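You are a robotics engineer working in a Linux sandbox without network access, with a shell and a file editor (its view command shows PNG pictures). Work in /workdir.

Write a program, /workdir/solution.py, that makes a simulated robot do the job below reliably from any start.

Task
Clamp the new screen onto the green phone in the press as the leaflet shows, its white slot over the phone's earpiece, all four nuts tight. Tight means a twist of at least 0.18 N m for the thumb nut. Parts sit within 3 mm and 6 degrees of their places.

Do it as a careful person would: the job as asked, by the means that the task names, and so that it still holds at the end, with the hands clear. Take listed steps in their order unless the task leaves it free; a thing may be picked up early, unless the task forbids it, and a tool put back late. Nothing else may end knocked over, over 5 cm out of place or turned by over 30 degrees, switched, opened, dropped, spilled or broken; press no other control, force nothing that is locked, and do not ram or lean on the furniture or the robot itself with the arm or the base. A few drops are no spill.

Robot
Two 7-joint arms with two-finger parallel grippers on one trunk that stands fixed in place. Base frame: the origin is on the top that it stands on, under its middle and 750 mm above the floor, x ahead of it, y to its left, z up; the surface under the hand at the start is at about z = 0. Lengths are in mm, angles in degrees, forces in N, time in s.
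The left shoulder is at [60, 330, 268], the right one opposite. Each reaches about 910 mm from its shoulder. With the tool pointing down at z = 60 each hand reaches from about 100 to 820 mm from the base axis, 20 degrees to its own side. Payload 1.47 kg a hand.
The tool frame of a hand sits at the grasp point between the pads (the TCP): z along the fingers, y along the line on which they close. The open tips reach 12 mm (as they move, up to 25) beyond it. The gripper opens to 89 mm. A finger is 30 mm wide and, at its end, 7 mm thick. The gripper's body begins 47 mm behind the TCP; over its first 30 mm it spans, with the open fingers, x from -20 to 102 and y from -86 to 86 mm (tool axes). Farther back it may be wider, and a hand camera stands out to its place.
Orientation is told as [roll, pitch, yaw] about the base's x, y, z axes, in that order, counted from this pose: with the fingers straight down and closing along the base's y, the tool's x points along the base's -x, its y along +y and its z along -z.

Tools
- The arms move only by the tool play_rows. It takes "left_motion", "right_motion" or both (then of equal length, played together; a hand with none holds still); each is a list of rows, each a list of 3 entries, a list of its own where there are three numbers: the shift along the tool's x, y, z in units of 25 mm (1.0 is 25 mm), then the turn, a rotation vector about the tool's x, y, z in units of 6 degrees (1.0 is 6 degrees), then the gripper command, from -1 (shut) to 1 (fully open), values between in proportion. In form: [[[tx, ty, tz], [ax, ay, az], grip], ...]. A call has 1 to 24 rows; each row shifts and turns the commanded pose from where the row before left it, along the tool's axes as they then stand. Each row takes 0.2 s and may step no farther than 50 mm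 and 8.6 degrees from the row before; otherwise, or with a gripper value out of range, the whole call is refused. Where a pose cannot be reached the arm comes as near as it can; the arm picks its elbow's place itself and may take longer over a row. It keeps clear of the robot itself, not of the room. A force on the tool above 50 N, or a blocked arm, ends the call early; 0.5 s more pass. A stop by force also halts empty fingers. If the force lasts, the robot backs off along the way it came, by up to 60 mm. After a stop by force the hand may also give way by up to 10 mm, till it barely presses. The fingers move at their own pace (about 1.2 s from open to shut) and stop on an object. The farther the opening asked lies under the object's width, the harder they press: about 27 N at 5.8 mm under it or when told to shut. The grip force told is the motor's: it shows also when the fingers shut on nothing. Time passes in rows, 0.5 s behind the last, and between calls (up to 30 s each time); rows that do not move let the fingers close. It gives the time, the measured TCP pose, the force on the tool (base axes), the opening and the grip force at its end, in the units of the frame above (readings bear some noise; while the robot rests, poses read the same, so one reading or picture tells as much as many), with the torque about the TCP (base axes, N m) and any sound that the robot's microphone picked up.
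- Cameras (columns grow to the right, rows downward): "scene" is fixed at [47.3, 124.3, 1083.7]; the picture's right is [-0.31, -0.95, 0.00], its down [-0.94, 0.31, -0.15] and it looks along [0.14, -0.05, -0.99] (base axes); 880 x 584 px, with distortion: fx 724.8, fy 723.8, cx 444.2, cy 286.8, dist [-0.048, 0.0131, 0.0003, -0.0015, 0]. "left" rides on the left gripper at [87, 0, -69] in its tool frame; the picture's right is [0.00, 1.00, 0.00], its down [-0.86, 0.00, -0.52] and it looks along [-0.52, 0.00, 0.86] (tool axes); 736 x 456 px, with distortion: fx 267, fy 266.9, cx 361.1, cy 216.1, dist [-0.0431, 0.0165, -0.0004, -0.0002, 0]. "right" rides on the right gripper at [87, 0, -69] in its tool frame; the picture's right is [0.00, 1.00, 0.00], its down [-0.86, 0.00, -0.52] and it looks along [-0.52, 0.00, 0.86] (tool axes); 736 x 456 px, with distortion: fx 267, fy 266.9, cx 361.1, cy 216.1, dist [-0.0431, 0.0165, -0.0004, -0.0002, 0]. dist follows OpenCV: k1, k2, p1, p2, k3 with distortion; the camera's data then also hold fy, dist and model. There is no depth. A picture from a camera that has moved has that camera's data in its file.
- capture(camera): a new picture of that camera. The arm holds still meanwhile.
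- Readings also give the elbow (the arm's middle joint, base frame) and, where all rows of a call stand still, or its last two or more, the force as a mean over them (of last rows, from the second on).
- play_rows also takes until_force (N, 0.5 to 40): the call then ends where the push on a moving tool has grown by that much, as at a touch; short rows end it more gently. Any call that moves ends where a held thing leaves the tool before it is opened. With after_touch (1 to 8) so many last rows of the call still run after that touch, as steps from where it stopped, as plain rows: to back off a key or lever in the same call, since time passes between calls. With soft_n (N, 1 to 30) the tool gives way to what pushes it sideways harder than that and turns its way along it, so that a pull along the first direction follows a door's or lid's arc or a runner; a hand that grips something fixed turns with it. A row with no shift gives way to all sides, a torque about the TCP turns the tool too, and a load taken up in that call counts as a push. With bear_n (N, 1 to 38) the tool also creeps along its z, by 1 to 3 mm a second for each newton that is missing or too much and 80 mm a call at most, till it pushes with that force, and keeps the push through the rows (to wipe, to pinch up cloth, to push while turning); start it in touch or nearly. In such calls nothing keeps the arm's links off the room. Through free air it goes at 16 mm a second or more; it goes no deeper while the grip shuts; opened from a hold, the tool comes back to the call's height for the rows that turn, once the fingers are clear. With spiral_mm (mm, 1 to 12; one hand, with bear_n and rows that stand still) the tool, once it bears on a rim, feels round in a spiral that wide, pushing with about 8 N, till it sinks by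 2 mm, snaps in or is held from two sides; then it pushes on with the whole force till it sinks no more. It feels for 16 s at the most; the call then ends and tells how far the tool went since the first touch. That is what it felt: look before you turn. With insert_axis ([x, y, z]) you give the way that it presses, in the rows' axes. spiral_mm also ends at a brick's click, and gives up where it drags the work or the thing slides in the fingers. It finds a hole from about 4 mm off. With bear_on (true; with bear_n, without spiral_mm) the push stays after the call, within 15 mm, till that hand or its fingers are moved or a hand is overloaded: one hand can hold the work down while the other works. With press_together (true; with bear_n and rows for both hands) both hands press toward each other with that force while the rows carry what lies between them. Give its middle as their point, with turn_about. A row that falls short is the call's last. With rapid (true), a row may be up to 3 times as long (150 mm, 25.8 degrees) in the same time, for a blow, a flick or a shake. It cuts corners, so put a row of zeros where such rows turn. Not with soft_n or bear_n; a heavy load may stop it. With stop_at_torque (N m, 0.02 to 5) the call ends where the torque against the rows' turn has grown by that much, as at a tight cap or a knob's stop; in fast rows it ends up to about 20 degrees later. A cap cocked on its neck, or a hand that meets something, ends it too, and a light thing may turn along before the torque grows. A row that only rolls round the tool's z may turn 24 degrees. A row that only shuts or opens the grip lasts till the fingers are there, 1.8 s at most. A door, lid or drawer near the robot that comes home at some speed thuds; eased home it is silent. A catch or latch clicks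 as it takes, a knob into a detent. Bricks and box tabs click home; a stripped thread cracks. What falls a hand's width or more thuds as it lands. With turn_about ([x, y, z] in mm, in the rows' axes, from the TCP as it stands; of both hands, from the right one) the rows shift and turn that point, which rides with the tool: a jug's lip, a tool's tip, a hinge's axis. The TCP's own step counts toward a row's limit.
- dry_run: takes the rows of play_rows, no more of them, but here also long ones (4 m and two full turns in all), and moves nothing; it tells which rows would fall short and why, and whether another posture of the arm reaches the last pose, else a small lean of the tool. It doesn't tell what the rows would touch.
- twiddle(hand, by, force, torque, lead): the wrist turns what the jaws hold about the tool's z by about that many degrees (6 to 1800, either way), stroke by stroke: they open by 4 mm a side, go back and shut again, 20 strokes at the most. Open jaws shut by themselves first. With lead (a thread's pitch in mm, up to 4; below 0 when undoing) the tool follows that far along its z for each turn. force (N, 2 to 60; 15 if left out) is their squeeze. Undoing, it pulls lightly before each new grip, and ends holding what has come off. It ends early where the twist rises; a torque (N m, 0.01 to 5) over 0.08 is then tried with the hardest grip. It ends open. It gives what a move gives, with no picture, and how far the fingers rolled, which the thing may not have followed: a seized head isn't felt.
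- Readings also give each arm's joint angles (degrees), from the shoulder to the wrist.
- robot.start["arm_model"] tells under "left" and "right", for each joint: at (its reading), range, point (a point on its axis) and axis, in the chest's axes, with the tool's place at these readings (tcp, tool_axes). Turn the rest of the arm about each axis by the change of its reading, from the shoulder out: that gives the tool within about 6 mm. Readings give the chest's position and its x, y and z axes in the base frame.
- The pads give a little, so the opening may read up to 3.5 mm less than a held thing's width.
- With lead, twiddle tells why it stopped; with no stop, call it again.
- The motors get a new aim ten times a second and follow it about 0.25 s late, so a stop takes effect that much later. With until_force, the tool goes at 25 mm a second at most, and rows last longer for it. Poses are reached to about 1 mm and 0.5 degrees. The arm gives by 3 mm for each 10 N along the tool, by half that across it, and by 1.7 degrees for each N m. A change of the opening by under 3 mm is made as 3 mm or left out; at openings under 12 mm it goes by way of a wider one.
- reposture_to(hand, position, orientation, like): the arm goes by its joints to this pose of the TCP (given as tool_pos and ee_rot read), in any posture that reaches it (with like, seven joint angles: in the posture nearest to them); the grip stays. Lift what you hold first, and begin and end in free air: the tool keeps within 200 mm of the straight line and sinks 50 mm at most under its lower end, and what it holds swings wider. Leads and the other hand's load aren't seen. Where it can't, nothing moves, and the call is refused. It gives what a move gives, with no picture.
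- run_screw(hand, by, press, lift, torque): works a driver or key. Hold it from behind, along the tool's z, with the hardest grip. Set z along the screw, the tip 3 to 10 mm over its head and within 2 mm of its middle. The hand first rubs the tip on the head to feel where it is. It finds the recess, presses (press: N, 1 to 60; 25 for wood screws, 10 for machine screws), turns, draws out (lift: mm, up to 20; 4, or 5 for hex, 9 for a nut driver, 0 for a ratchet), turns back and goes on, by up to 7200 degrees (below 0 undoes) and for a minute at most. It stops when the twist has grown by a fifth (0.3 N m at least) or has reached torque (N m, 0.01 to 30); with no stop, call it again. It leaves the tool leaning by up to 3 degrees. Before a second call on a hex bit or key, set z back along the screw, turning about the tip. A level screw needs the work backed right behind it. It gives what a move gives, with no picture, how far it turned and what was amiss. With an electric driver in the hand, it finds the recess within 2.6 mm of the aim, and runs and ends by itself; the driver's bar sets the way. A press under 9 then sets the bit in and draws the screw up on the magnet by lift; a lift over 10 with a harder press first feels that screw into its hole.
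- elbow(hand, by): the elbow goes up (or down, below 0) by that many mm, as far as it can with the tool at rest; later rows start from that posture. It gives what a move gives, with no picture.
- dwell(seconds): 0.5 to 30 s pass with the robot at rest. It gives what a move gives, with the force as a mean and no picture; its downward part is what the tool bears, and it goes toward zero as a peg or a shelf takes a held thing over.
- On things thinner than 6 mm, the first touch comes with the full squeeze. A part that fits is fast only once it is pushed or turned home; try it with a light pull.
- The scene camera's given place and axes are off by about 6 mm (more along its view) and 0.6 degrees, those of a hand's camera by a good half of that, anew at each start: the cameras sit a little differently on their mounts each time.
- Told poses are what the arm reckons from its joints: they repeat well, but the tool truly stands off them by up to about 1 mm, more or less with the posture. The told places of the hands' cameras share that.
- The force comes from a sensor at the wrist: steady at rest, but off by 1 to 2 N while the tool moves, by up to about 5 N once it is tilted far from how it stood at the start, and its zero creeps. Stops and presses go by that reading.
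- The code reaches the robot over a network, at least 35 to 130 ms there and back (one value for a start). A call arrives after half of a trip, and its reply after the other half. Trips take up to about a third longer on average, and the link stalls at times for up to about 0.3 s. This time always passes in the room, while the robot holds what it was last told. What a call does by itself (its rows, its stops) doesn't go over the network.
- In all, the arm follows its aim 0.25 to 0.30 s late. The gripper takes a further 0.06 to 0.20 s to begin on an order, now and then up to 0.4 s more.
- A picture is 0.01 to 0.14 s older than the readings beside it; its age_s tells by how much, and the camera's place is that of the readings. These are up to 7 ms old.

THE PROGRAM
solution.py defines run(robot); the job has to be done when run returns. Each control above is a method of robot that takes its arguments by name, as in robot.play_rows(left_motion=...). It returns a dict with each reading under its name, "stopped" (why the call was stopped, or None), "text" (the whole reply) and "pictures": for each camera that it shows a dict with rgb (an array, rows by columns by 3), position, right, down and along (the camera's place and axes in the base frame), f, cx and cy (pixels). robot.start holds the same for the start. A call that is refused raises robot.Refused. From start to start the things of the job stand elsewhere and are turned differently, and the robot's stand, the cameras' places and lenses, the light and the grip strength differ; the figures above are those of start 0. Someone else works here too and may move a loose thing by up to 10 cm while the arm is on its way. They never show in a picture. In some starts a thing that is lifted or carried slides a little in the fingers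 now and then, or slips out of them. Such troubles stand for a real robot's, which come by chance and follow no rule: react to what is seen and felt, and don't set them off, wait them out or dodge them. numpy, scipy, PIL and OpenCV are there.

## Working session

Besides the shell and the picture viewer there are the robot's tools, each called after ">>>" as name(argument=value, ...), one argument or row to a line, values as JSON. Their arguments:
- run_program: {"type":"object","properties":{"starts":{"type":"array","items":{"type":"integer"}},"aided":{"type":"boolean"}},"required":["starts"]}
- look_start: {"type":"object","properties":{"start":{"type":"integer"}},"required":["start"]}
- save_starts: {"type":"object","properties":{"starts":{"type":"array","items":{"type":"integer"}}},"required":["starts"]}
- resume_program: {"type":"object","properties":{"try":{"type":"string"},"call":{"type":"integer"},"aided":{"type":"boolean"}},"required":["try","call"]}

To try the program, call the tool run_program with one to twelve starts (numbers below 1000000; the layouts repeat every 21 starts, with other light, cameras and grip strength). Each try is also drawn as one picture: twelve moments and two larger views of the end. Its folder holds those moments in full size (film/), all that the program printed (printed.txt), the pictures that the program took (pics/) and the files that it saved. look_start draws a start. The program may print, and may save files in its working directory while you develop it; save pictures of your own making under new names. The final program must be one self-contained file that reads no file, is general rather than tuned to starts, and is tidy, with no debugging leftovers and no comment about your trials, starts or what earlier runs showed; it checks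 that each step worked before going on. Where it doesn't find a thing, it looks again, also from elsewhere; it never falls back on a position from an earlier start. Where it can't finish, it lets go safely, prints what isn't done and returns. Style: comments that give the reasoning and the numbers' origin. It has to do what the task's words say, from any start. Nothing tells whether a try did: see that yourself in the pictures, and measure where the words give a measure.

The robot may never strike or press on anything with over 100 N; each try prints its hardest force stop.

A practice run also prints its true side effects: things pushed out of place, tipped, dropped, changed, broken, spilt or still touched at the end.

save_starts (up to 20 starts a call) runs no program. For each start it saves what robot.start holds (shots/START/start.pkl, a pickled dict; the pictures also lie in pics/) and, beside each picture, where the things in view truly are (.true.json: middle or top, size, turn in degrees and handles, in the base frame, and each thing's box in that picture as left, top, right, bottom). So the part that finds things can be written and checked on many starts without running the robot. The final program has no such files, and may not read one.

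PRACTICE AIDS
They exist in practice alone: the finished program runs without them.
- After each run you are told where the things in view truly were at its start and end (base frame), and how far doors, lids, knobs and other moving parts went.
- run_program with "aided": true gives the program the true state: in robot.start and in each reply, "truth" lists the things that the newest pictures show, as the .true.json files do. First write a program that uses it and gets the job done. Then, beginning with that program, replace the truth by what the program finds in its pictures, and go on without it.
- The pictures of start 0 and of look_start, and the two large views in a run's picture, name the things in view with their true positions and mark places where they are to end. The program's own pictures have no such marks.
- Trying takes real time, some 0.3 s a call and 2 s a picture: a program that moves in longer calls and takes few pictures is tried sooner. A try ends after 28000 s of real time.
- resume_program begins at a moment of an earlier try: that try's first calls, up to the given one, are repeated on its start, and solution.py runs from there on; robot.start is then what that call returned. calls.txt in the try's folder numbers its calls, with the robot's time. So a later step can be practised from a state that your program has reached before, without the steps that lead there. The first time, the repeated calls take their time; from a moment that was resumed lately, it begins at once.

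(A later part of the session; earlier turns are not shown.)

```bash
cd /workdir; ls; wc -l src/*.py dev/*.py; cat src/a_geometry.py src/b_shapes.py
```

```text
dev
pics
runs
shots
show_truth.py
solution.py
src
start0
  102 src/a_geometry.py
  171 src/b_shapes.py
  232 src/c_vision.py
  260 src/d_finding.py
  118 src/e_room.py
  231 src/f_arms.py
  141 src/g_plans.py
  162 src/h_job.py
   85 dev/core0.py
   15 dev/e1.py
   45 dev/e2.py
   34 dev/e3.py
   23 dev/e4.py
   26 dev/e5.py
   39 dev/e6.py
   48 dev/lib.py
   66 dev/mlib.py
    9 dev/sheet.py
   26 dev/t1.py
    9 dev/t10.py
   22 dev/t11.py
   17 dev/t2.py
   22 dev/t3.py
   23 dev/t4.py
   34 dev/t5.py
   34 dev/t6.py
    7 dev/t7.py
   19 dev/t8.py
   10 dev/t9.py
 2030 total
import collections
import functools
import itertools

import cv2
import numpy as np
from scipy import ndimage
from scipy.spatial import ConvexHull
from scipy.spatial.transform import Rotation


# --------------------------------------------------------------------------------------
# Poses: 4 x 4 matrices, in mm; angles are in degrees throughout.
# --------------------------------------------------------------------------------------

def frame(position=(0, 0, 0), axes=None):
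    pose = np.eye(4)
    pose[:3, 3] = position
    if axes is not None:
        pose[:3, :3] = axes
    return pose


def shift(x=0.0, y=0.0, z=0.0):
    return frame((x, y, z))


def twist(motion):
    """A pose from six numbers: a shift and a rotation vector."""
    return frame(motion[:3], cv2.Rodrigues(np.radians(np.array(motion[3:], float)))[0])


def untwist(pose):
    return np.r_[pose[:3, 3], Rotation.from_matrix(pose[:3, :3]).as_rotvec(degrees=True)]


def turn(x=0.0, y=0.0, z=0.0):
    return twist((0, 0, 0, x, y, z))


def upright(x, y, yaw=0.0, z=0.0):
    return twist((x, y, z, 0, 0, yaw))


def inverse(pose):
    return frame(-pose[:3, :3].T @ pose[:3, 3], pose[:3, :3].T)


def apply(pose, points):
    return np.asarray(points, float) @ pose[:3, :3].T + pose[:3, 3]


def place_of(pose):
    return pose[:3, 3]


def yaw_of(pose):
    return np.degrees(np.arctan2(pose[1, 0], pose[0, 0]))


def lean_of(pose):
    """How far a pose's z axis is from the vertical, up or down."""
    return np.degrees(np.arccos(min(1.0, abs(pose[2, 2]))))


def wrap(angle, period=360.0):
    return (angle + period / 2) % period - period / 2


def norm(vectors):
    return np.linalg.norm(vectors, axis=-1)


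def unit(vectors):
    return vectors / np.maximum(norm(vectors), 1e-9)[..., None]


def apart(a, b):
    """The distance and the angle between two poses."""
    step = untwist(inverse(a) @ b)
    return norm(step[:3]), norm(step[3:])


def blend(a, b, share):
    return a @ twist(share * untwist(inverse(a) @ b))


def ramp(value, zero, one):
    """A soft threshold: 0 at `zero` and beyond, 1 at `one` and beyond."""
    return np.clip((value - zero) / (one - zero), 0, 1)


# The tool with its fingers straight down, from which the robot counts its orientation.
DOWN = turn(y=180)


def tool_pose(position, roll_pitch_yaw):
    return frame(position, Rotation.from_euler('xyz', roll_pitch_yaw, degrees=True).as_matrix()) @ DOWN


def roll_pitch_yaw(pose):
    return Rotation.from_matrix((pose @ DOWN)[:3, :3]).as_euler('xyz', degrees=True)


# --------------------------------------------------------------------------------------
# Shapes. All sizes were measured in close pictures of the kit and of the hand.
# --------------------------------------------------------------------------------------

def oblong(length, width, radius=0.0, at=(0, 0)):
    """The outline of a rectangle with rounded corners, anticlockwise."""
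    points = []
    for k, (sx, sy) in enumerate(((1, 1), (-1, 1), (-1, -1), (1, -1))):
        for angle in np.radians(90 * k + np.linspace(0, 90, 4 if radius else 1)):
            points.append((sx * (length / 2 - radius) + radius * np.cos(angle),
                           sy * (width / 2 - radius) + radius * np.sin(angle)))
    return np.array(points) + at


def disc(diameter, at=(0, 0), sides=24):
    """A polygon whose sides, where edges are sampled, touch the circle."""
    angles = np.arange(sides) * 2 * np.pi / sides
    return diameter / 2 / np.cos(np.pi / sides) * np.c_[np.cos(angles), np.sin(angles)] + at


def at_height(outline, z):
    return np.c_[outline, np.full(len(outline), float(z))]


def prism(outline, low, high):
    return np.r_[at_height(outline, low), at_height(outline, high)]


class Shape:
    """Convex solids, which hide and obstruct, and samples of the edges that pictures show.

    An edge sample is a point, the edge's direction, the normals of the two faces that meet
    there, and 1 if the edge is sharp or 0 if it shows only as an outline.
    """

    def __init__(self, spacing=4.0):
        self.spacing = spacing
        self.corners, self.planes = [], []
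        self.edges = np.zeros((0, 13))

    def solid(self, corners):
        self.corners.append(corners)
        self.planes.append(np.unique(ConvexHull(corners).equations.round(6), axis=0))
        return self

    def edge(self, a, b, normal1, normal2, sharp=1):
        # Long edges are sampled more thinly, so that short ones keep their say in a fit.
        count = int(np.clip(round(norm(b - a) / self.spacing), 1, 14))
        points = a + (b - a) * ((np.arange(count) + 0.5) / count)[:, None]
        rest = np.r_[unit(b - a), normal1, normal2, sharp]
        self.edges = np.r_[self.edges, np.c_[points, np.tile(rest, (count, 1))]]

    def walls(self, *levels):
        """The edges of an upright body that is given as (outline, z) from its foot up."""
        rings = [at_height(outline, z) for outline, z in levels]
        count = len(rings[0])
        sides = [unit(np.cross(np.roll(a, -1, 0) - a, b - a)) for a, b in zip(rings, rings[1:])]
        faces = [np.tile((0, 0, -1), (count, 1))] + sides + [np.tile((0, 0, 1), (count, 1))]
        for k, ring in enumerate(rings):
            for i in range(count):
                j = (i + 1) % count
                if faces[k][i] @ faces[k + 1][i] < 0.99:
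                    self.edge(ring[i], ring[j], faces[k][i], faces[k + 1][i])
                if k and ring[0, 2] - rings[k - 1][0, 2] > 3:
                    self.edge(rings[k - 1][j], ring[j], faces[k][i], faces[k][j],
                              faces[k][i] @ faces[k][j] < 0.5)
        return self

    def body(self, *levels):
        return self.solid(np.concatenate([at_height(*level) for level in levels])).walls(*levels)

    def block(self, outline, low, high):
        return self.body((outline, low), (outline, high))

    def mark(self, outline, z, facing=1):
        """The rim of a hole or of a patch on a face that looks up (or down)."""
        rim = at_height(outline, z)
        for a, b in zip(rim, np.roll(rim, -1, 0)):
            self.edge(a, b, (0, 0, facing), (0, 0, facing))
        return self

    def hides(self, eye, points):
        """Which of the points lie in or behind a solid, seen from `eye` (all in own axes)."""
        hidden = np.zeros(len(points), bool)
        for planes in self.planes:
            # Shrunk by 0.3 mm, so that a solid doesn't hide the edges on its own faces.
            start = planes[:, :3] @ eye + planes[:, 3] + 0.3
            rate = (points - eye) @ planes[:, :3].T
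            rate[abs(rate) < 1e-9] = 1e-9
            enter = np.where(rate < 0, -start / rate, 0).max(1)
            leave = np.where(rate > 0, -start / rate, 1).min(1)
            hidden |= np.maximum(enter, 0) < np.minimum(leave, 1)
        return hidden


BASE_TOP, PEG_TOP, STUD_TOP = 14.0, 27.0, 64.0
CORNERS = ((1, 1), (-1, 1), (-1, -1), (1, -1))
PEGS = np.array(CORNERS) * (75.5, 40.5)
STUDS = np.array(CORNERS) * (40.0, 48.0)


def press_shape():
    shape = Shape().block(oblong(190, 130, 6), 0, BASE_TOP)
    for peg, stud in zip(PEGS, STUDS):
        shape.body((oblong(8, 8, at=peg), BASE_TOP), (oblong(8, 8, at=peg), PEG_TOP - 2),
                   (oblong(6, 6, at=peg), PEG_TOP))
        shape.body((disc(7.5, stud, 12), BASE_TOP), (disc(7.5, stud, 12), STUD_TOP - 2),
                   (disc(6, stud, 12), STUD_TOP))
    return shape


def stop_shape():
    """A square socket at the origin; its arms reach along -x and -y and are chamfered inside."""
    def outline(inner):
        return np.array([(8, 8), (-8, 8), (-8, 1), (-24, 1), (-24, inner), (inner, inner),
                         (inner, -24), (1, -24), (1, -8), (8, -8)], float)
    shape = Shape(2.5).walls((outline(-8), 0), (outline(-8), 16.6), (outline(-5.6), 19))
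    for block in (oblong(16, 16), oblong(25, 9, at=(-11.5, -3.5)), oblong(9, 25, at=(-3.5, -11.5))):
        shape.solid(np.r_[prism(block, 0, 16.6), at_height(np.where(block == -8, -5.6, block), 19)])
    return shape.mark(oblong(8.4, 8.4), 19).mark(oblong(8.4, 8.4), 0, -1)


def holed(shape, diameter, height, places=((0, 0),)):
    for at in places:
        shape.mark(disc(diameter, at, 16), height).mark(disc(diameter, at, 16), 0, -1)
    return shape


PANEL, BATTERY = oblong(104, 54, at=(-7.7, 0)), oblong(24, 14, at=(-31.7, 0))
EARPIECE, SLOT = oblong(5, 18, at=(57.7, 0)), oblong(3.2, 18, at=(57.8, 0))
SHAPES = {
    'press': press_shape(),
    'stop': stop_shape(),
    'pad': Shape().block(oblong(132, 62, 4), 0, 6),
    'phone': Shape().block(oblong(134, 64, 7), 0, 8).mark(PANEL, 6.5).mark(BATTERY, 6.5).mark(EARPIECE, 6.5),
    'screen': Shape().block(oblong(131, 61, 6), 0, 2).mark(SLOT, 2),
    'plate': Shape().block(oblong(132, 62, 4), 0, 10),
    'bar': holed(Shape().block(oblong(124, 24), 0, 12), 10, 12, ((48, 0), (-48, 0))),
    'washer': holed(Shape().block(disc(20), 0, 4), 9, 4),
    'nut': holed(Shape().block(disc(16), 0, 6).block(disc(28), 6, 16), 8.8, 16),
}

OPEN = 89.0


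def tip_reach(opening):
    """How far the tips stand beyond the TCP: the fingers swing on links of 55 mm."""
    return np.sqrt(55 ** 2 - ((opening - 17.9) / 2) ** 2) - 29.6


def finger_sections(opening):
    """A finger's sections from its tip up, as (half width, inner y, outer y, z) at both ends."""
    y, z = opening / 2, tip_reach(opening)
    return (((15, y, y + 7.5, z), (15, y, y + 7.5, z - 20)),
            ((15, y, y + 13.5, z - 20), (15, y, y + 13.5, z - 42)),
            ((19, y, y + 17, z - 42), (19, y, y + 36, z - 62)),
            ((19, y, y + 36, z - 62), (19, min(y, 20), y + 42, -77)))


@functools.lru_cache(maxsize=None)
def hand_shape(opening, margin=1.5):
    """What of the hand its own camera sees, grown by a margin, in the tool frame."""
    shape = Shape().solid(prism(oblong(66 + 2 * margin, 120), -140, margin - 47))
    for side in (1, -1):
        for section in finger_sections(opening):
            shape.solid(np.array([(sx * (half + margin), side * y, z + grow * margin)
                                  for (half, inner, outer, z), grow in zip(section, (1, -1))
                                  for sx in (1, -1) for y in (inner - margin, outer + margin)]))
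    return shape
```

```bash
cd /workdir; cat src/c_vision.py
```

```text
# --------------------------------------------------------------------------------------
# Pictures, and fitting shapes to their edges.
# --------------------------------------------------------------------------------------

# A hand's camera in the tool frame, as the robot's readings give it.
CAMERA = frame((87, 0, -70), np.array([(0, 1, 0), (-0.8560, 0, -0.5170), (-0.5170, 0, 0.8560)]).T)


class Mount:
    """What is learnt of a hand's camera: how it sits, how the arm stands off, how it sees the wood."""

    def __init__(self):
        self.camera, self.arm = np.eye(4), np.eye(4)
        self.known = False
        self.wood = None


class View:
    """A picture of a hand's camera."""

    def __init__(self, picture, mount, opening):
        self.rgb = picture['rgb']
        axes = np.array([picture['right'], picture['down'], picture['along']]).T
        self.told = frame(picture['position'], Rotation.from_matrix(axes).as_matrix())
        self.mount, self.opening = mount, opening
        self.focal = np.array([picture['f'], picture.get('fy', picture['f'])])
        self.centre = np.array([picture['cx'], picture['cy']])
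        self.distortion = picture.get('dist', (0, 0, 0, 0, 0))
        # Blur mixes light, not pixel values: only in linear light does an edge stay in its place.
        self.light = cv2.GaussianBlur((self.rgb.astype(np.float32) / 255) ** 2.2, (0, 0), 0.6)
        self.cache = {}

    @property
    def pose(self):
        return self.mount.arm @ self.told @ self.mount.camera

    @property
    def tool(self):
        return self.mount.arm @ self.told @ inverse(CAMERA)

    @property
    def hand(self):
        """The hand as a thing that hides others; widely, while the camera's place on it is unsure."""
        return hand_shape(round(self.opening), 1.5 if self.mount.known else 6.0), self.tool

    def pixels(self, points, camera=None):
        """Where points of the base frame show; those behind the camera fall far outside."""
        camera = self.pose if camera is None else camera
        seen = (points - camera[:3, 3]) @ camera[:3, :3]
        depth = np.maximum(seen[..., 2], 1e-3)
        x, y = seen[..., 0] / depth, seen[..., 1] / depth
        k1, k2, p1, p2, k3 = self.distortion
        r = np.minimum(x * x + y * y, 4.0)
        radial = 1 + r * (k1 + r * (k2 + r * k3))
        bent = np.stack([x * radial + 2 * p1 * x * y + p2 * (r + 2 * x * x),
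                         y * radial + p1 * (r + 2 * y * y) + 2 * p2 * x * y], -1)
        return np.clip(self.centre + self.focal * bent, -1e4, 1e4)

    def within(self, pixels, margin=4):
        size = np.array(self.rgb.shape[1::-1])
        return ((pixels > margin) & (pixels < size - 1 - margin)).all(-1)

    def cover(self, things):
        """A picture that is 1 where the things, each a (shape, pose), stand."""
        mask = np.zeros(self.rgb.shape[:2], np.uint8)
        camera = self.pose
        for shape, pose in things:
            for corners in shape.corners:
                # Filled with points, as the lens bends long edges and parts may lie behind it.
                pairs = corners[:, None] + (corners - corners[:, None]) * np.linspace(0, 0.5, 5)[:, None, None, None]
                points = apply(pose, (pairs if len(corners) <= 8 else corners).reshape(-1, 3))
                points = points[(points - place_of(camera)) @ camera[:3, 2] > 10]
                if len(points):
                    fill(mask, self.pixels(points, camera))
        return mask

    @property
    def open_view(self):
        """1 where the picture isn't taken up by the hand."""
        if self.cache.get('known') != self.mount.known:
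            self.cache.update(known=self.mount.known, open=1 - self.cover([self.hand]).astype(np.float32))
        return self.cache['open']

    @property
    def tints(self):
        """Red over green, blue over green and brightness, as logarithms: shade changes only the last."""
        red, green, blue = cv2.split(np.log(self.light + 0.004))
        return np.dstack([red - green, blue - green, (red + green + blue) / 3])

    def colour(self, name):
        """How much each pixel looks like that stuff, from 0 to 1."""
        if name not in self.cache:
            self.cache.update(colours(*cv2.split(self.tints - self.mount.wood)))
        return self.cache[name]


def colours(red, blue, bright):
    """Sorts tints that are taken relative to the table's wood, which undoes a camera's colour cast.

    As (red, blue) the stuffs lie at: yellow plastic and brass (0, -1.4), the pad (1.5, 0), the bars
    (-2, 1.9), the press (-0.85, 0.8), and all that is white, grey or black (-0.45, 0.6). The
    thresholds run about midway between them. Brass that glares drifts to (-0.55, 0), and the wood's
    grain runs out to (0.18, -0.32).
    """
    grain = np.clip((0.18 * red - 0.32 * blue) / 0.135, -0.3, 1)
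    wood = ramp(np.hypot(red - 0.18 * grain, blue + 0.32 * grain), 0.32, 0.18)
    # Light and dark are judged against the wood nearby, since the lighting is uneven.
    bright = bright - cv2.blur(wood * bright, (101, 101)) / (cv2.blur(wood, (101, 101)) + 0.05)
    grey = ramp(np.hypot(red + 0.55, blue - 0.7), 0.6, 0.4)
    teal = grey * ramp(red, -0.55, -0.7) * ramp(bright, -2.0, -1.4)
    orange = ramp(red, 0.35, 0.55) * ramp(red, 1.3, 1.1) * ramp(blue, 0.0, -0.2)
    found = {
        'wood': wood,
        'yellow': ramp(-blue - 1.2 * np.clip(red, -0.55, 0), 0.42, 0.75) * ramp(red, 0.9, 0.6),
        'red': ramp(red, 0.8, 1.15) * ramp(blue, -0.6, -0.35),
        'blue': ramp(blue, 1.1, 1.45),
        'teal': teal,
        'orange': orange,
        'dark': grey * ramp(bright, -1.0, -1.6),
        'light': grey * ramp(bright, -1.5, -0.9),
        'white': grey * ramp(red, -0.7, -0.55) * ramp(bright, -0.5, 0.2),
        'grey': np.maximum(grey, orange),
    }
    return {name: share.astype(np.float32) for name, share in found.items()}


def fill(mask, pixels):
    cv2.fillConvexPoly(mask, cv2.convexHull((16 * pixels).round().astype(np.int32)), 1, shift=4)


def sample(image, pixels, outside=0.0, smooth=cv2.INTER_LINEAR):
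    """The image's values at an array of pixel places of two dimensions."""
    return cv2.remap(image, pixels.astype(np.float32), None, smooth,
                     borderMode=cv2.BORDER_CONSTANT, borderValue=(outside,) * 4)


def hidden_by(things, eye, points):
    hidden = np.zeros(len(points), bool)
    for shape, pose in things:
        back = inverse(pose)
        hidden |= shape.hides(apply(back, eye), apply(back, points))
    return hidden


class Sight:
    """The edges of one shape that one view shows, and where the picture has them."""

    def __init__(self, view, shape, pose, others=()):
        self.view = view
        eye = place_of(view.pose)
        own_eye = apply(inverse(pose), eye)
        edges = shape.edges
        toward = unit(own_eye - edges[:, :3])
        facing1, facing2 = (toward * edges[:, 6:9]).sum(1), (toward * edges[:, 9:12]).sum(1)
        shows = ((facing1 > 0) != (facing2 > 0)) | ((edges[:, 12] > 0) & (np.maximum(facing1, facing2) > 0))
        self.outline = ((facing1 > 0) != (facing2 > 0))[shows]
        edges = edges[shows]
        points = apply(pose, edges[:, :3])
        clear = ~shape.hides(own_eye, edges[:, :3]) | (edges[:, 6:9] == edges[:, 9:12]).all(1)
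        total = clear.sum()
        clear &= view.within(view.pixels(points)) & ~hidden_by([view.hand, *others], eye, points)
        self.share = clear.sum() / max(total, 1)
        self.points, self.ways, self.outline = edges[clear, :3], edges[clear, 3:6], self.outline[clear]
        self.weight = np.zeros(len(self.points))

    def seek(self, pose, camera, reach):
        """Finds each sample's edge in the picture, at most `reach` pixels across from it."""
        view = self.view
        pixels = view.pixels(apply(pose, self.points), camera)
        along = unit(view.pixels(apply(pose, self.points + 0.1 * self.ways), camera) - pixels)
        self.across = along[:, ::-1] * (-1, 1)
        steps = np.arange(-reach - 1, reach + 1.01, 0.5)
        lines = pixels[:, None] + self.across[:, None] * steps[:, None]
        profile = sum(sample(view.light, lines + k * along[:, None], smooth=cv2.INTER_CUBIC) for k in (-1, 0, 1)) / 3
        # The step in the light, relative to the light there: about 1 for a plain edge.
        slope = norm(profile[:, 2:] - profile[:, :-2]) * 4 / (abs(profile.mean((1, 2)))[:, None] + 0.006) ** 0.75
        before, here, after, steps = slope[:, :-2], slope[:, 1:-1], slope[:, 2:], steps[2:-2]
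        merit = np.where((here >= before) & (here > after), here * np.exp(-(steps / reach) ** 2), 0)
        best = np.arange(len(merit)), merit.argmax(1)
        bend = np.minimum(before[best] - 2 * here[best] + after[best], -1e-6)
        offset = steps[best[1]] + 0.25 * (before[best] - after[best]) / bend
        strength = np.where(merit[best] > 0, here[best], 0)
        self.weight = np.where(strength > 0.3, np.minimum(strength / 1.5, 1), 0)
        self.found = pixels + self.across * np.clip(offset, -reach, reach)[:, None]

    def misses(self, pose, camera):
        return ((self.view.pixels(apply(pose, self.points), camera) - self.found) * self.across).sum(1)


def adjust(sights, poses, spread, reaches):
    """Finds the numbers x for which the shapes' edges lie best on the pictures' edges.

    poses(x) gives a (shape's pose, camera's pose) for each sight. `spread` is how far each
    number is expected to be from zero; zero holds it. The search narrows through `reaches`.
    """
    spread = np.array(spread, float)
    x, free = np.zeros(len(spread)), np.flatnonzero(spread)
    used = [k for k, sight in enumerate(sights) if len(sight.points)]

    def misses(x):
        pairs = poses(x)
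        return np.concatenate([sights[k].misses(*pairs[k]) for k in used])

    for reach in reaches if used else ():
        pairs = poses(x)
        for k in used:
            sights[k].seek(*pairs[k], reach)
        trust = np.concatenate([sights[k].weight for k in used]) ** 2
        miss = misses(x)
        slopes = np.array([(misses(x + 0.01 * np.eye(len(x))[i]) - miss) / 0.01 for i in free]).T
        step = np.zeros(len(free))
        for _ in range(5):
            # Cauchy weights shed the samples that found another edge. A sample counts as good to a
            # pixel only, because neighbouring samples share their errors.
            weight = trust / (1 + ((miss + slopes @ step) / (reach / 4)) ** 2)
            prior = spread[free] ** -2.0
            step = -np.linalg.solve(slopes.T @ (slopes * weight[:, None]) + np.diag(prior),
                                    slopes.T @ (weight * miss) + prior * x[free])
        x[free] += step
    return x


def agreement(sights, pose):
    """The share of the edges in view that the pictures have within a pixel of their place."""
    hits = []
    for sight in sights:
        if len(sight.points):
            sight.seek(pose, None, 2.0)
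            hits.append((sight.weight > 0) & (abs(sight.misses(pose, None)) < 0.9))
    return np.concatenate(hits).mean() if hits else 0.0
```

```bash
cd /workdir; cat src/d_finding.py src/e_room.py
```

```text
# --------------------------------------------------------------------------------------
# Finding parts: colour gives places, silhouettes give the rough pose, edges the fine one.
# --------------------------------------------------------------------------------------

COLOUR = {'press': 'teal', 'stop': 'yellow', 'pad': 'red', 'phone': 'grey', 'screen': 'grey',
          'plate': 'grey', 'bar': 'blue', 'washer': 'white', 'nut': 'yellow'}
HEIGHT = {kind: max(corners[:, 2].max() for corners in shape.corners) for kind, shape in SHAPES.items()}
# The screen lies on a stand and the washers on a rail; all else lies on the table.
LEVEL = {'screen': 12.0, 'washer': 10.0}
# The part of the table that the arms reach, as (x from, x to, y from, y to).
TABLE = (-40.0, 660.0, -680.0, 780.0)


def grid(box, step, z=0.0):
    x, y = np.meshgrid(np.arange(box[0], box[1], step), np.arange(box[2], box[3], step), indexing='ij')
    return np.dstack([x, y, np.full(x.shape, z)])


def learn_wood(mount, views):
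    """Most of the table in front of the robot is bare, so the median tint there is the wood's."""
    points = grid((0, 470, -450, 550), 10)
    tints = []
    for view in views:
        pixels = view.pixels(points)
        tints.append(sample(view.tints, pixels)[sample(view.open_view, pixels) > 0.99])
    mount.wood = np.median(np.concatenate(tints), 0).astype(np.float32)


def top_view(views, names, box, step, z):
    """The colours on the plane z as seen from above. Near and steep views count most; glare, the
    arms and all that is far off the plane show elsewhere in each view and are outvoted."""
    points = grid(box, step, z)
    total, sums = 1e-12, dict.fromkeys(names, 0.0)
    for view in views:
        pixels, ray = view.pixels(points), place_of(view.pose) - points
        weight = sample(view.open_view, pixels) * (ray[..., 2] / norm(ray)) ** 2 / norm(ray) ** 2
        total = total + weight
        for name in names:
            sums[name] = sums[name] + weight * sample(view.colour(name), pixels)
    return {name: (sums[name] / total).astype(np.float32) for name in names}


def spots(image, wood, box, step, size, count, rim=6.0):
    """The best places, as (merit, x, y, yaw), for a patch of that size with wood round it.

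    The size is a length and a width, or a diameter.
    """
    half = int((np.hypot(*np.resize(size, 2)) / 2 + rim) / step) + 2
    x, y = np.mgrid[-half:half + 1, -half:half + 1] * step
    yaws = range(0, 180, 5) if len(size) == 2 else (0,)
    merits = []
    for yaw in np.radians(yaws):
        along, across = x * np.cos(yaw) + y * np.sin(yaw), y * np.cos(yaw) - x * np.sin(yaw)
        out = (np.maximum(abs(along) - size[0] / 2, abs(across) - size[1] / 2) if len(size) == 2
               else np.hypot(x, y) - size[0] / 2)
        inside, around = out < -1, (out > 1.5) & (out < 1.5 + rim)
        # Other things round it count half as much against it as its own colour does.
        merits.append(cv2.filter2D(image, -1, inside / inside.sum())
                      - cv2.filter2D((image + 1 - wood) / 2, -1, around / around.sum()))
    best, which = np.max(merits, 0), np.argmax(merits, 0)
    peaks = np.argwhere((best == ndimage.maximum_filter(best, int(1.5 * min(size) / step))) & (best > 0.25))
    found = [(best[i, j], box[0] + i * step, box[2] + j * step, yaws[which[i, j]]) for i, j in peaks]
    return sorted(found, reverse=True)[:count]


class Silhouette:
    """Tells for many poses of a part how well its outline covers its colour in one view."""

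    def __init__(self, view, kind, pose, others=(), room=20.0):
        self.view, self.camera, self.shape = view, view.pose, SHAPES[kind]
        self.corners = np.concatenate(self.shape.corners)
        self.cuts = np.cumsum([len(corners) for corners in self.shape.corners])[:-1]
        near = apply(pose, self.corners)[:, None] + room * np.r_[np.eye(3), -np.eye(3)]
        pixels = view.pixels(near).reshape(-1, 2)
        self.origin, far = pixels.min(0).clip(-300, 1000), pixels.max(0).clip(-300, 1000)
        # Some 100 pixels across are enough for a rough pose, and keep the search quick.
        self.step = max(0.7, (far - self.origin).max() / 110)
        patch = self.origin + grid((0, far[1] - self.origin[1] + 1, 0, far[0] - self.origin[0] + 1),
                                   self.step)[..., 1::-1]
        shown = view.open_view * (1 - view.cover(others)) if others else view.open_view
        self.shown = sample(shown, patch)
        self.votes = self.shown * (2 * sample(view.colour(COLOUR[kind]), patch) - 1)
        self.area = max(self.mask(pose).sum(), 1)

    def mask(self, pose):
        mask = np.zeros(self.votes.shape, np.uint8)
        pixels = (self.view.pixels(apply(pose, self.corners), self.camera) - self.origin) / self.step
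        for piece in np.split(pixels, self.cuts):
            fill(mask, piece)
        return mask

    def merit(self, pose):
        return self.votes[self.mask(pose) > 0].sum() / self.area

    def match(self, pose):
        """The share of the part's colour inside its outline less that just outside: 1 at best."""
        mask = self.mask(pose)
        around = cv2.dilate(mask, np.ones((7, 7), np.uint8)) > cv2.dilate(mask, np.ones((3, 3), np.uint8))
        inside, outside = (self.votes[where].sum() / max(self.shown[where].sum(), 1) for where in (mask > 0, around))
        return (inside - outside) / 2


def climb(merit, pose, steps, halvings=3):
    """Improves a pose by trying the given steps (each a twist, in its own axes) to and fro."""
    best, steps = merit(pose), np.array(steps, float)
    for _ in range(halvings):
        for _ in range(8):
            before = best
            for step in np.r_[steps, -steps]:
                value = merit(pose @ twist(step))
                if value > best:
                    best, pose = value, pose @ twist(step)
            if best == before:
                break
        steps = steps / 2
    return best, pose


def best_views(views, pose, count=4):
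    """The views that show a place nearest and most from above."""
    point = place_of(pose)
    showing = [view for view in views if sample(view.open_view, view.pixels(point)[None, None])[0, 0] > 0.5]
    return sorted(showing, key=lambda view: norm(place_of(view.pose) - point))[:count]


def fit_edges(kind, pose, views, others=(), spread=(3, 3, 0, 0, 0, 4), reaches=(3, 2, 1.5, 1.5)):
    """The pose near the given one that the edges ask for, and how well they agree with it."""
    sights = [Sight(view, SHAPES[kind], pose, others) for view in views]
    x = adjust(sights, lambda x: [(pose @ twist(x), None)] * len(sights), spread, reaches)
    return pose @ twist(x), agreement(sights, pose @ twist(x))


def fit_lying(kind, pose, views, others=(), any_yaw=False):
    """Fits a part that lies level near `pose`; gives its pose and a grade from 0 to 1."""
    views = best_views(views, pose)
    if not views:
        return pose, 0.0
    outlines = [Silhouette(view, kind, pose, others) for view in views]

    def merit(pose):
        return sum(outline.merit(pose) for outline in outlines)

    middle = shift(-5, -5) if kind == 'stop' else np.eye(4)
    seeds = [pose]
    if any_yaw and kind == 'stop':
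        seeds = sorted((pose @ turn(z=yaw) @ inverse(middle) for yaw in range(0, 360, 20)), key=merit)[-4:]
    steps = [(3, 0, 0, 0, 0, 0), (0, 3, 0, 0, 0, 0)]
    if kind not in ('nut', 'washer'):
        steps.append((0, 0, 0, 0, 0, 10 if kind == 'stop' else 3))
    pose = max((climb(merit, seed, steps) for seed in seeds), key=lambda pair: pair[0])[1]
    if kind in ('phone', 'screen') and heading(kind, pose, views) < 0:
        pose = pose @ turn(z=180)
    # Until the cameras are calibrated, their pictures disagree by more than edges can bridge.
    pose, edges = fit_edges(kind, pose, views, others) if views[0].mount.known else (pose, 1.0)
    colour = np.mean([outline.match(pose) for outline in outlines])
    return pose, max(colour, 0) ** 2 * edges


def patch_means(views, image, pose, outline, z):
    """The mean of image(view) over the middle of an oblong on a part, for each view that shows it."""
    spread = np.linspace(0.2, 0.8, 5)
    low, high = outline.min(0), outline.max(0)
    points = apply(pose, at_height(low + (high - low) * list(itertools.product(spread, spread)), z))
    means = []
    for view in views:
        pixels = view.pixels(points)[None]
        shown = sample(view.open_view, pixels)
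        means.append((sample(image(view), pixels) * shown).sum() / shown.sum() if shown.mean() > 0.6 else np.nan)
    return np.array(means)


def face_match(kind, pose, views):
    """How much the upper face looks like that kind's, from 0 to 1."""
    def share(name, outline, pick=np.median):
        means = patch_means(views, lambda view: view.colour(name), pose, outline, HEIGHT[kind])
        return pick(means[means >= 0]) if (means >= 0).any() else 0.0

    if kind == 'phone':
        return max(share('orange', BATTERY), share('dark', oblong(4, 50, at=(49.5, 0)))) * share('light', PANEL)
    if kind == 'plate':
        return min(share('light', oblong(16, 50, at=(x, 0))) for x in (-56, -32, 0, 32, 56)) ** 2
    # Glass glares in some views, but not in all.
    return share('dark', oblong(100, 50), max)


def heading(kind, pose, views):
    """Above 0 if the phone's earpiece or the screen's slot is at the pose's +x end, below 0 if not.

    Both are pale strips on black: the number is by how much such a strip stands out from both of
    its sides at this end rather than at the other, as a logarithm of the light.
    """
    def strip(end):
        middle, *sides = (np.log(0.004 + patch_means(views, lambda view: view.light[..., 1].copy(), end,
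                                                     oblong(1.5, 18, at=(x, 0)), HEIGHT[kind]))
                          for x in (57.8, 52.0, 63.0))
        rise = middle - np.maximum(*sides)
        return max(rise[rise == rise], default=0.0)
    return max(strip(pose), 0) - max(strip(pose @ turn(z=180)), 0)


SIZES = {'teal': (190, 130), 'red': (132, 62), 'grey': (132, 62), 'blue': (124, 24), 'yellow': (27,), 'white': (20,)}


def candidates(kinds, views, box=TABLE, others=(), step=2.0):
    """All places in the box that look like one of these kinds, as (grade, kind, pose), best first."""
    names = {COLOUR[kind] for kind in kinds}
    top = top_view(views, names | {'wood'}, box, step, 9.0)
    found = []
    for name in names:
        for _, x, y, yaw in spots(top[name], top['wood'], box, step, SIZES[name], 12 if len(SIZES[name]) == 1 else 6):
            rivals = []
            for kind in (kind for kind in COLOUR if COLOUR[kind] == name):
                pose, grade = fit_lying(kind, upright(x, y, yaw, LEVEL.get(kind, 0)), views, others, True)
                if name == 'grey':
                    grade *= face_match(kind, pose, best_views(views, pose))
                rivals.append((grade, kind, pose))
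            found.append(max(rivals, key=lambda rival: rival[0]))
    return sorted((entry for entry in found if entry[1] in kinds), key=lambda entry: -entry[0])


def choose(found, wanted, least=0.15):
    """The best candidates, as many of each kind as `wanted` says and none on top of another."""
    chosen = []
    for grade, kind, pose in sorted(found, key=lambda entry: entry[1] != 'press'):
        above = place_of(pose)[None] * (1, 1, 0)
        if (grade > least and sum(kind == taken for taken, _ in chosen) < wanted.get(kind, 0)
                and not hidden_by([(SHAPES[k], p) for k, p in chosen], above[0] + (0, 0, 500), above).any()):
            chosen.append((kind, pose))
    return chosen


def calibrate(mounts, views, things, reaches):
    """Fits the cameras' mounts and the places of things, each a (kind, pose), to all views at once.

    The spreads are those of the robot's description: a camera sits some mm and a third of a
    degree off its told place, more along its view, and an arm stands off by up to a millimetre.
    """
    sights = [(k, Sight(view, SHAPES[kind], pose)) for k, (kind, pose) in enumerate(things)
              for view in views if view.within(view.pixels(place_of(pose)))]
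    sights = [(k, sight) for k, sight in sights if sight.share > 0.6]
    first = 9 * len(mounts)

    def state(x):
        return ({mount: (mount.arm @ shift(*x[9 * i + 6:9 * i + 9]), mount.camera @ twist(x[9 * i:9 * i + 6]))
                 for i, mount in enumerate(mounts)},
                [pose @ upright(*x[first + 3 * k:first + 3 * k + 3]) for k, (_, pose) in enumerate(things)])

    def poses(x):
        fitted, places = state(x)
        cameras = {view: fitted[view.mount][0] @ view.told @ fitted[view.mount][1] for view in views}
        return [(places[k], cameras[sight.view]) for k, sight in sights]

    spread = [4, 4, 7, 0.5, 0.5, 0.5, 0.7, 0.7, 0.7] * len(mounts) + [5, 5, 5] * len(things)
    fitted, places = state(adjust([sight for _, sight in sights], poses, spread, reaches))
    for mount in mounts:
        mount.arm, mount.camera = fitted[mount]
        mount.known = True
    return [(kind, pose) for (kind, _), pose in zip(things, places)]


# --------------------------------------------------------------------------------------
# The room that is free: a map of heights over the table.
# --------------------------------------------------------------------------------------

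CELL = 2.0
CELLS = grid(TABLE, CELL)
# What can't be seen over counts as this tall: the leaflet's top, the tallest thing within reach.
TALL = 265.0
# The camera mast, measured in the pictures: a round foot, and a plate on it that points ahead.
MAST = (Shape().solid(prism(disc(100), 0, 95)).solid(prism(oblong(170, 54, at=(-17, 0)), 0, 125))
        .solid(prism(oblong(60, 44, at=(-20, 0)), 0, TALL)))
# An arm's foot: a thin flange under a column.
FOOT = Shape().solid(prism(disc(128), 0, 14)).solid(prism(disc(96), 0, TALL))


def cells_of(points):
    return (points[..., :2] - (TABLE[0], TABLE[2])) / CELL


def stamp(heights, things):
    """A copy of the map with the things, each a (shape, pose), standing on it."""
    heights = heights.copy()
    for shape, pose in things:
        for corners in shape.corners:
            points, mask = apply(pose, corners), np.zeros(heights.shape, np.uint8)
            fill(mask, cells_of(points)[:, ::-1])
            np.maximum(heights, mask * np.float32(points[:, 2].max()), out=heights)
    return heights


def carve(views, things):
    """The heights of whatever else stands on the table, the things being known.

    A point is free if views see bare wood or a known thing through it. This errs on the tall side.
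    """
    clear = []
    for view in views:
        bare = np.maximum(view.colour('wood') > 0.8, cv2.dilate(view.cover(things), np.ones((7, 7))))
        # Small patches don't count: print and shiny metal can have the wood's colour too.
        clear.append(view.open_view * cv2.morphologyEx(bare, cv2.MORPH_OPEN, np.ones((11, 11))))
    levels = (2, 20, 32, 46, 62, 80, 100, 125, 155, 190, 225, TALL)
    heights, solid = np.zeros(CELLS.shape[:2], np.float32), True
    for low, high in zip(levels, levels[1:]):
        votes = sum(sample(image, view.pixels(CELLS + (0, 0, low))) for view, image in zip(views, clear))
        solid = solid & (votes < (0.9 if low == levels[0] else 1.9))
        heights[solid] = high
    return heights


def lean_leaflets(heights):
    """Cuts the leaflets down to their true shape: from a long straight foot they lean back at 60 degrees."""
    x = CELLS[:, 0, 0]
    deep = ndimage.minimum_filter1d(heights > 0, 40, axis=0, origin=-20) & (x > 400)[:, None]
    front = np.where(deep.any(0), x[deep.argmax(0)], 0)
    usual = ndimage.median_filter(front, 101)
    runs, count = ndimage.label((abs(front - usual) <= 6) & (front > 410))
    for run in range(1, count + 1):
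        columns = np.flatnonzero(runs == run)
        if len(columns) * CELL > 100:
            span = slice(max(columns[0] - 8, 0), columns[-1] + 9)
            foot = front[columns].min()
            heights[x >= foot, span] = np.minimum(8 + np.tan(np.radians(60)) * (x[x >= foot, None] - foot), TALL)
    return heights


def widen(heights, by):
    size = 2 * int(round(by / CELL)) + 1
    return cv2.dilate(heights, cv2.getStructuringElement(cv2.MORPH_ELLIPSE, (size, size)))


def lattice(xs, ys, zs):
    return np.array(list(itertools.product(xs, ys, zs)), float)


@functools.lru_cache(maxsize=None)
def hand_points(opening):
    """Points on the fingers' ends, and on the rest of the hand and the wrist, in the tool frame."""
    tips, rest = [], []
    for k, (low, high) in enumerate(finger_sections(opening)):
        for share in (0, 0.5):
            half, inner, outer, z = np.add(low, share * np.subtract(high, low))
            ys = np.linspace(inner, outer, 3 if k < 2 else 4)
            (tips if k < 2 else rest).append(lattice(np.linspace(-half, half, 7 if k < 2 else 3), np.r_[ys, -ys], [z]))
    rest.append(lattice(np.linspace(-36, 36, 5), np.linspace(-52, 52, 7), (-47, -100, -150)))
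    rest.append(lattice(np.linspace(50, 104, 4), (-22, 0, 22), (-50, -95)))
    rest += [at_height(disc(84, sides=12), z) for z in (-190, -230, -270)]
    return np.concatenate(tips), np.concatenate(rest)


def underside(kind):
    """Points on a part, near enough to each other that no stud on the widened map gets between them."""
    corners = np.concatenate(SHAPES[kind].corners)
    low, high = corners.min(0), corners.max(0)
    return lattice(*(np.linspace(a, b, int((b - a) / 18) + 2) for a, b in zip(low, high)))


class Room:
    """Tells how far a hand is from what stands on the table."""

    def __init__(self, heights):
        self.near, self.wide = widen(heights, 2), widen(heights, 10)

    def headroom(self, heights, points, poses):
        """For each pose, how far the points stay above the map; below 0 they are in something."""
        places = points @ np.swapaxes(poses[:, :3, :3], 1, 2) + poses[:, None, :3, 3]
        cells = np.clip(cells_of(places).round().astype(int), 0, np.array(heights.shape) - 1)
        return (places[..., 2] - heights[cells[..., 0], cells[..., 1]]).min(1)

    def fits(self, poses, opening):
        """Whether a hand can come straight down to these poses: the fingers closely, the rest with room."""
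        tips, rest = hand_points(round(opening))
        return (self.headroom(self.near, tips, poses) > -0.5) & (self.headroom(self.wide, rest, poses) > 4)

    def clearance(self, poses, opening, load=np.zeros((0, 3))):
        """The headroom of a travelling hand, with the points of its load."""
        return self.headroom(self.wide, np.concatenate([*hand_points(round(opening)), load]), poses)
```

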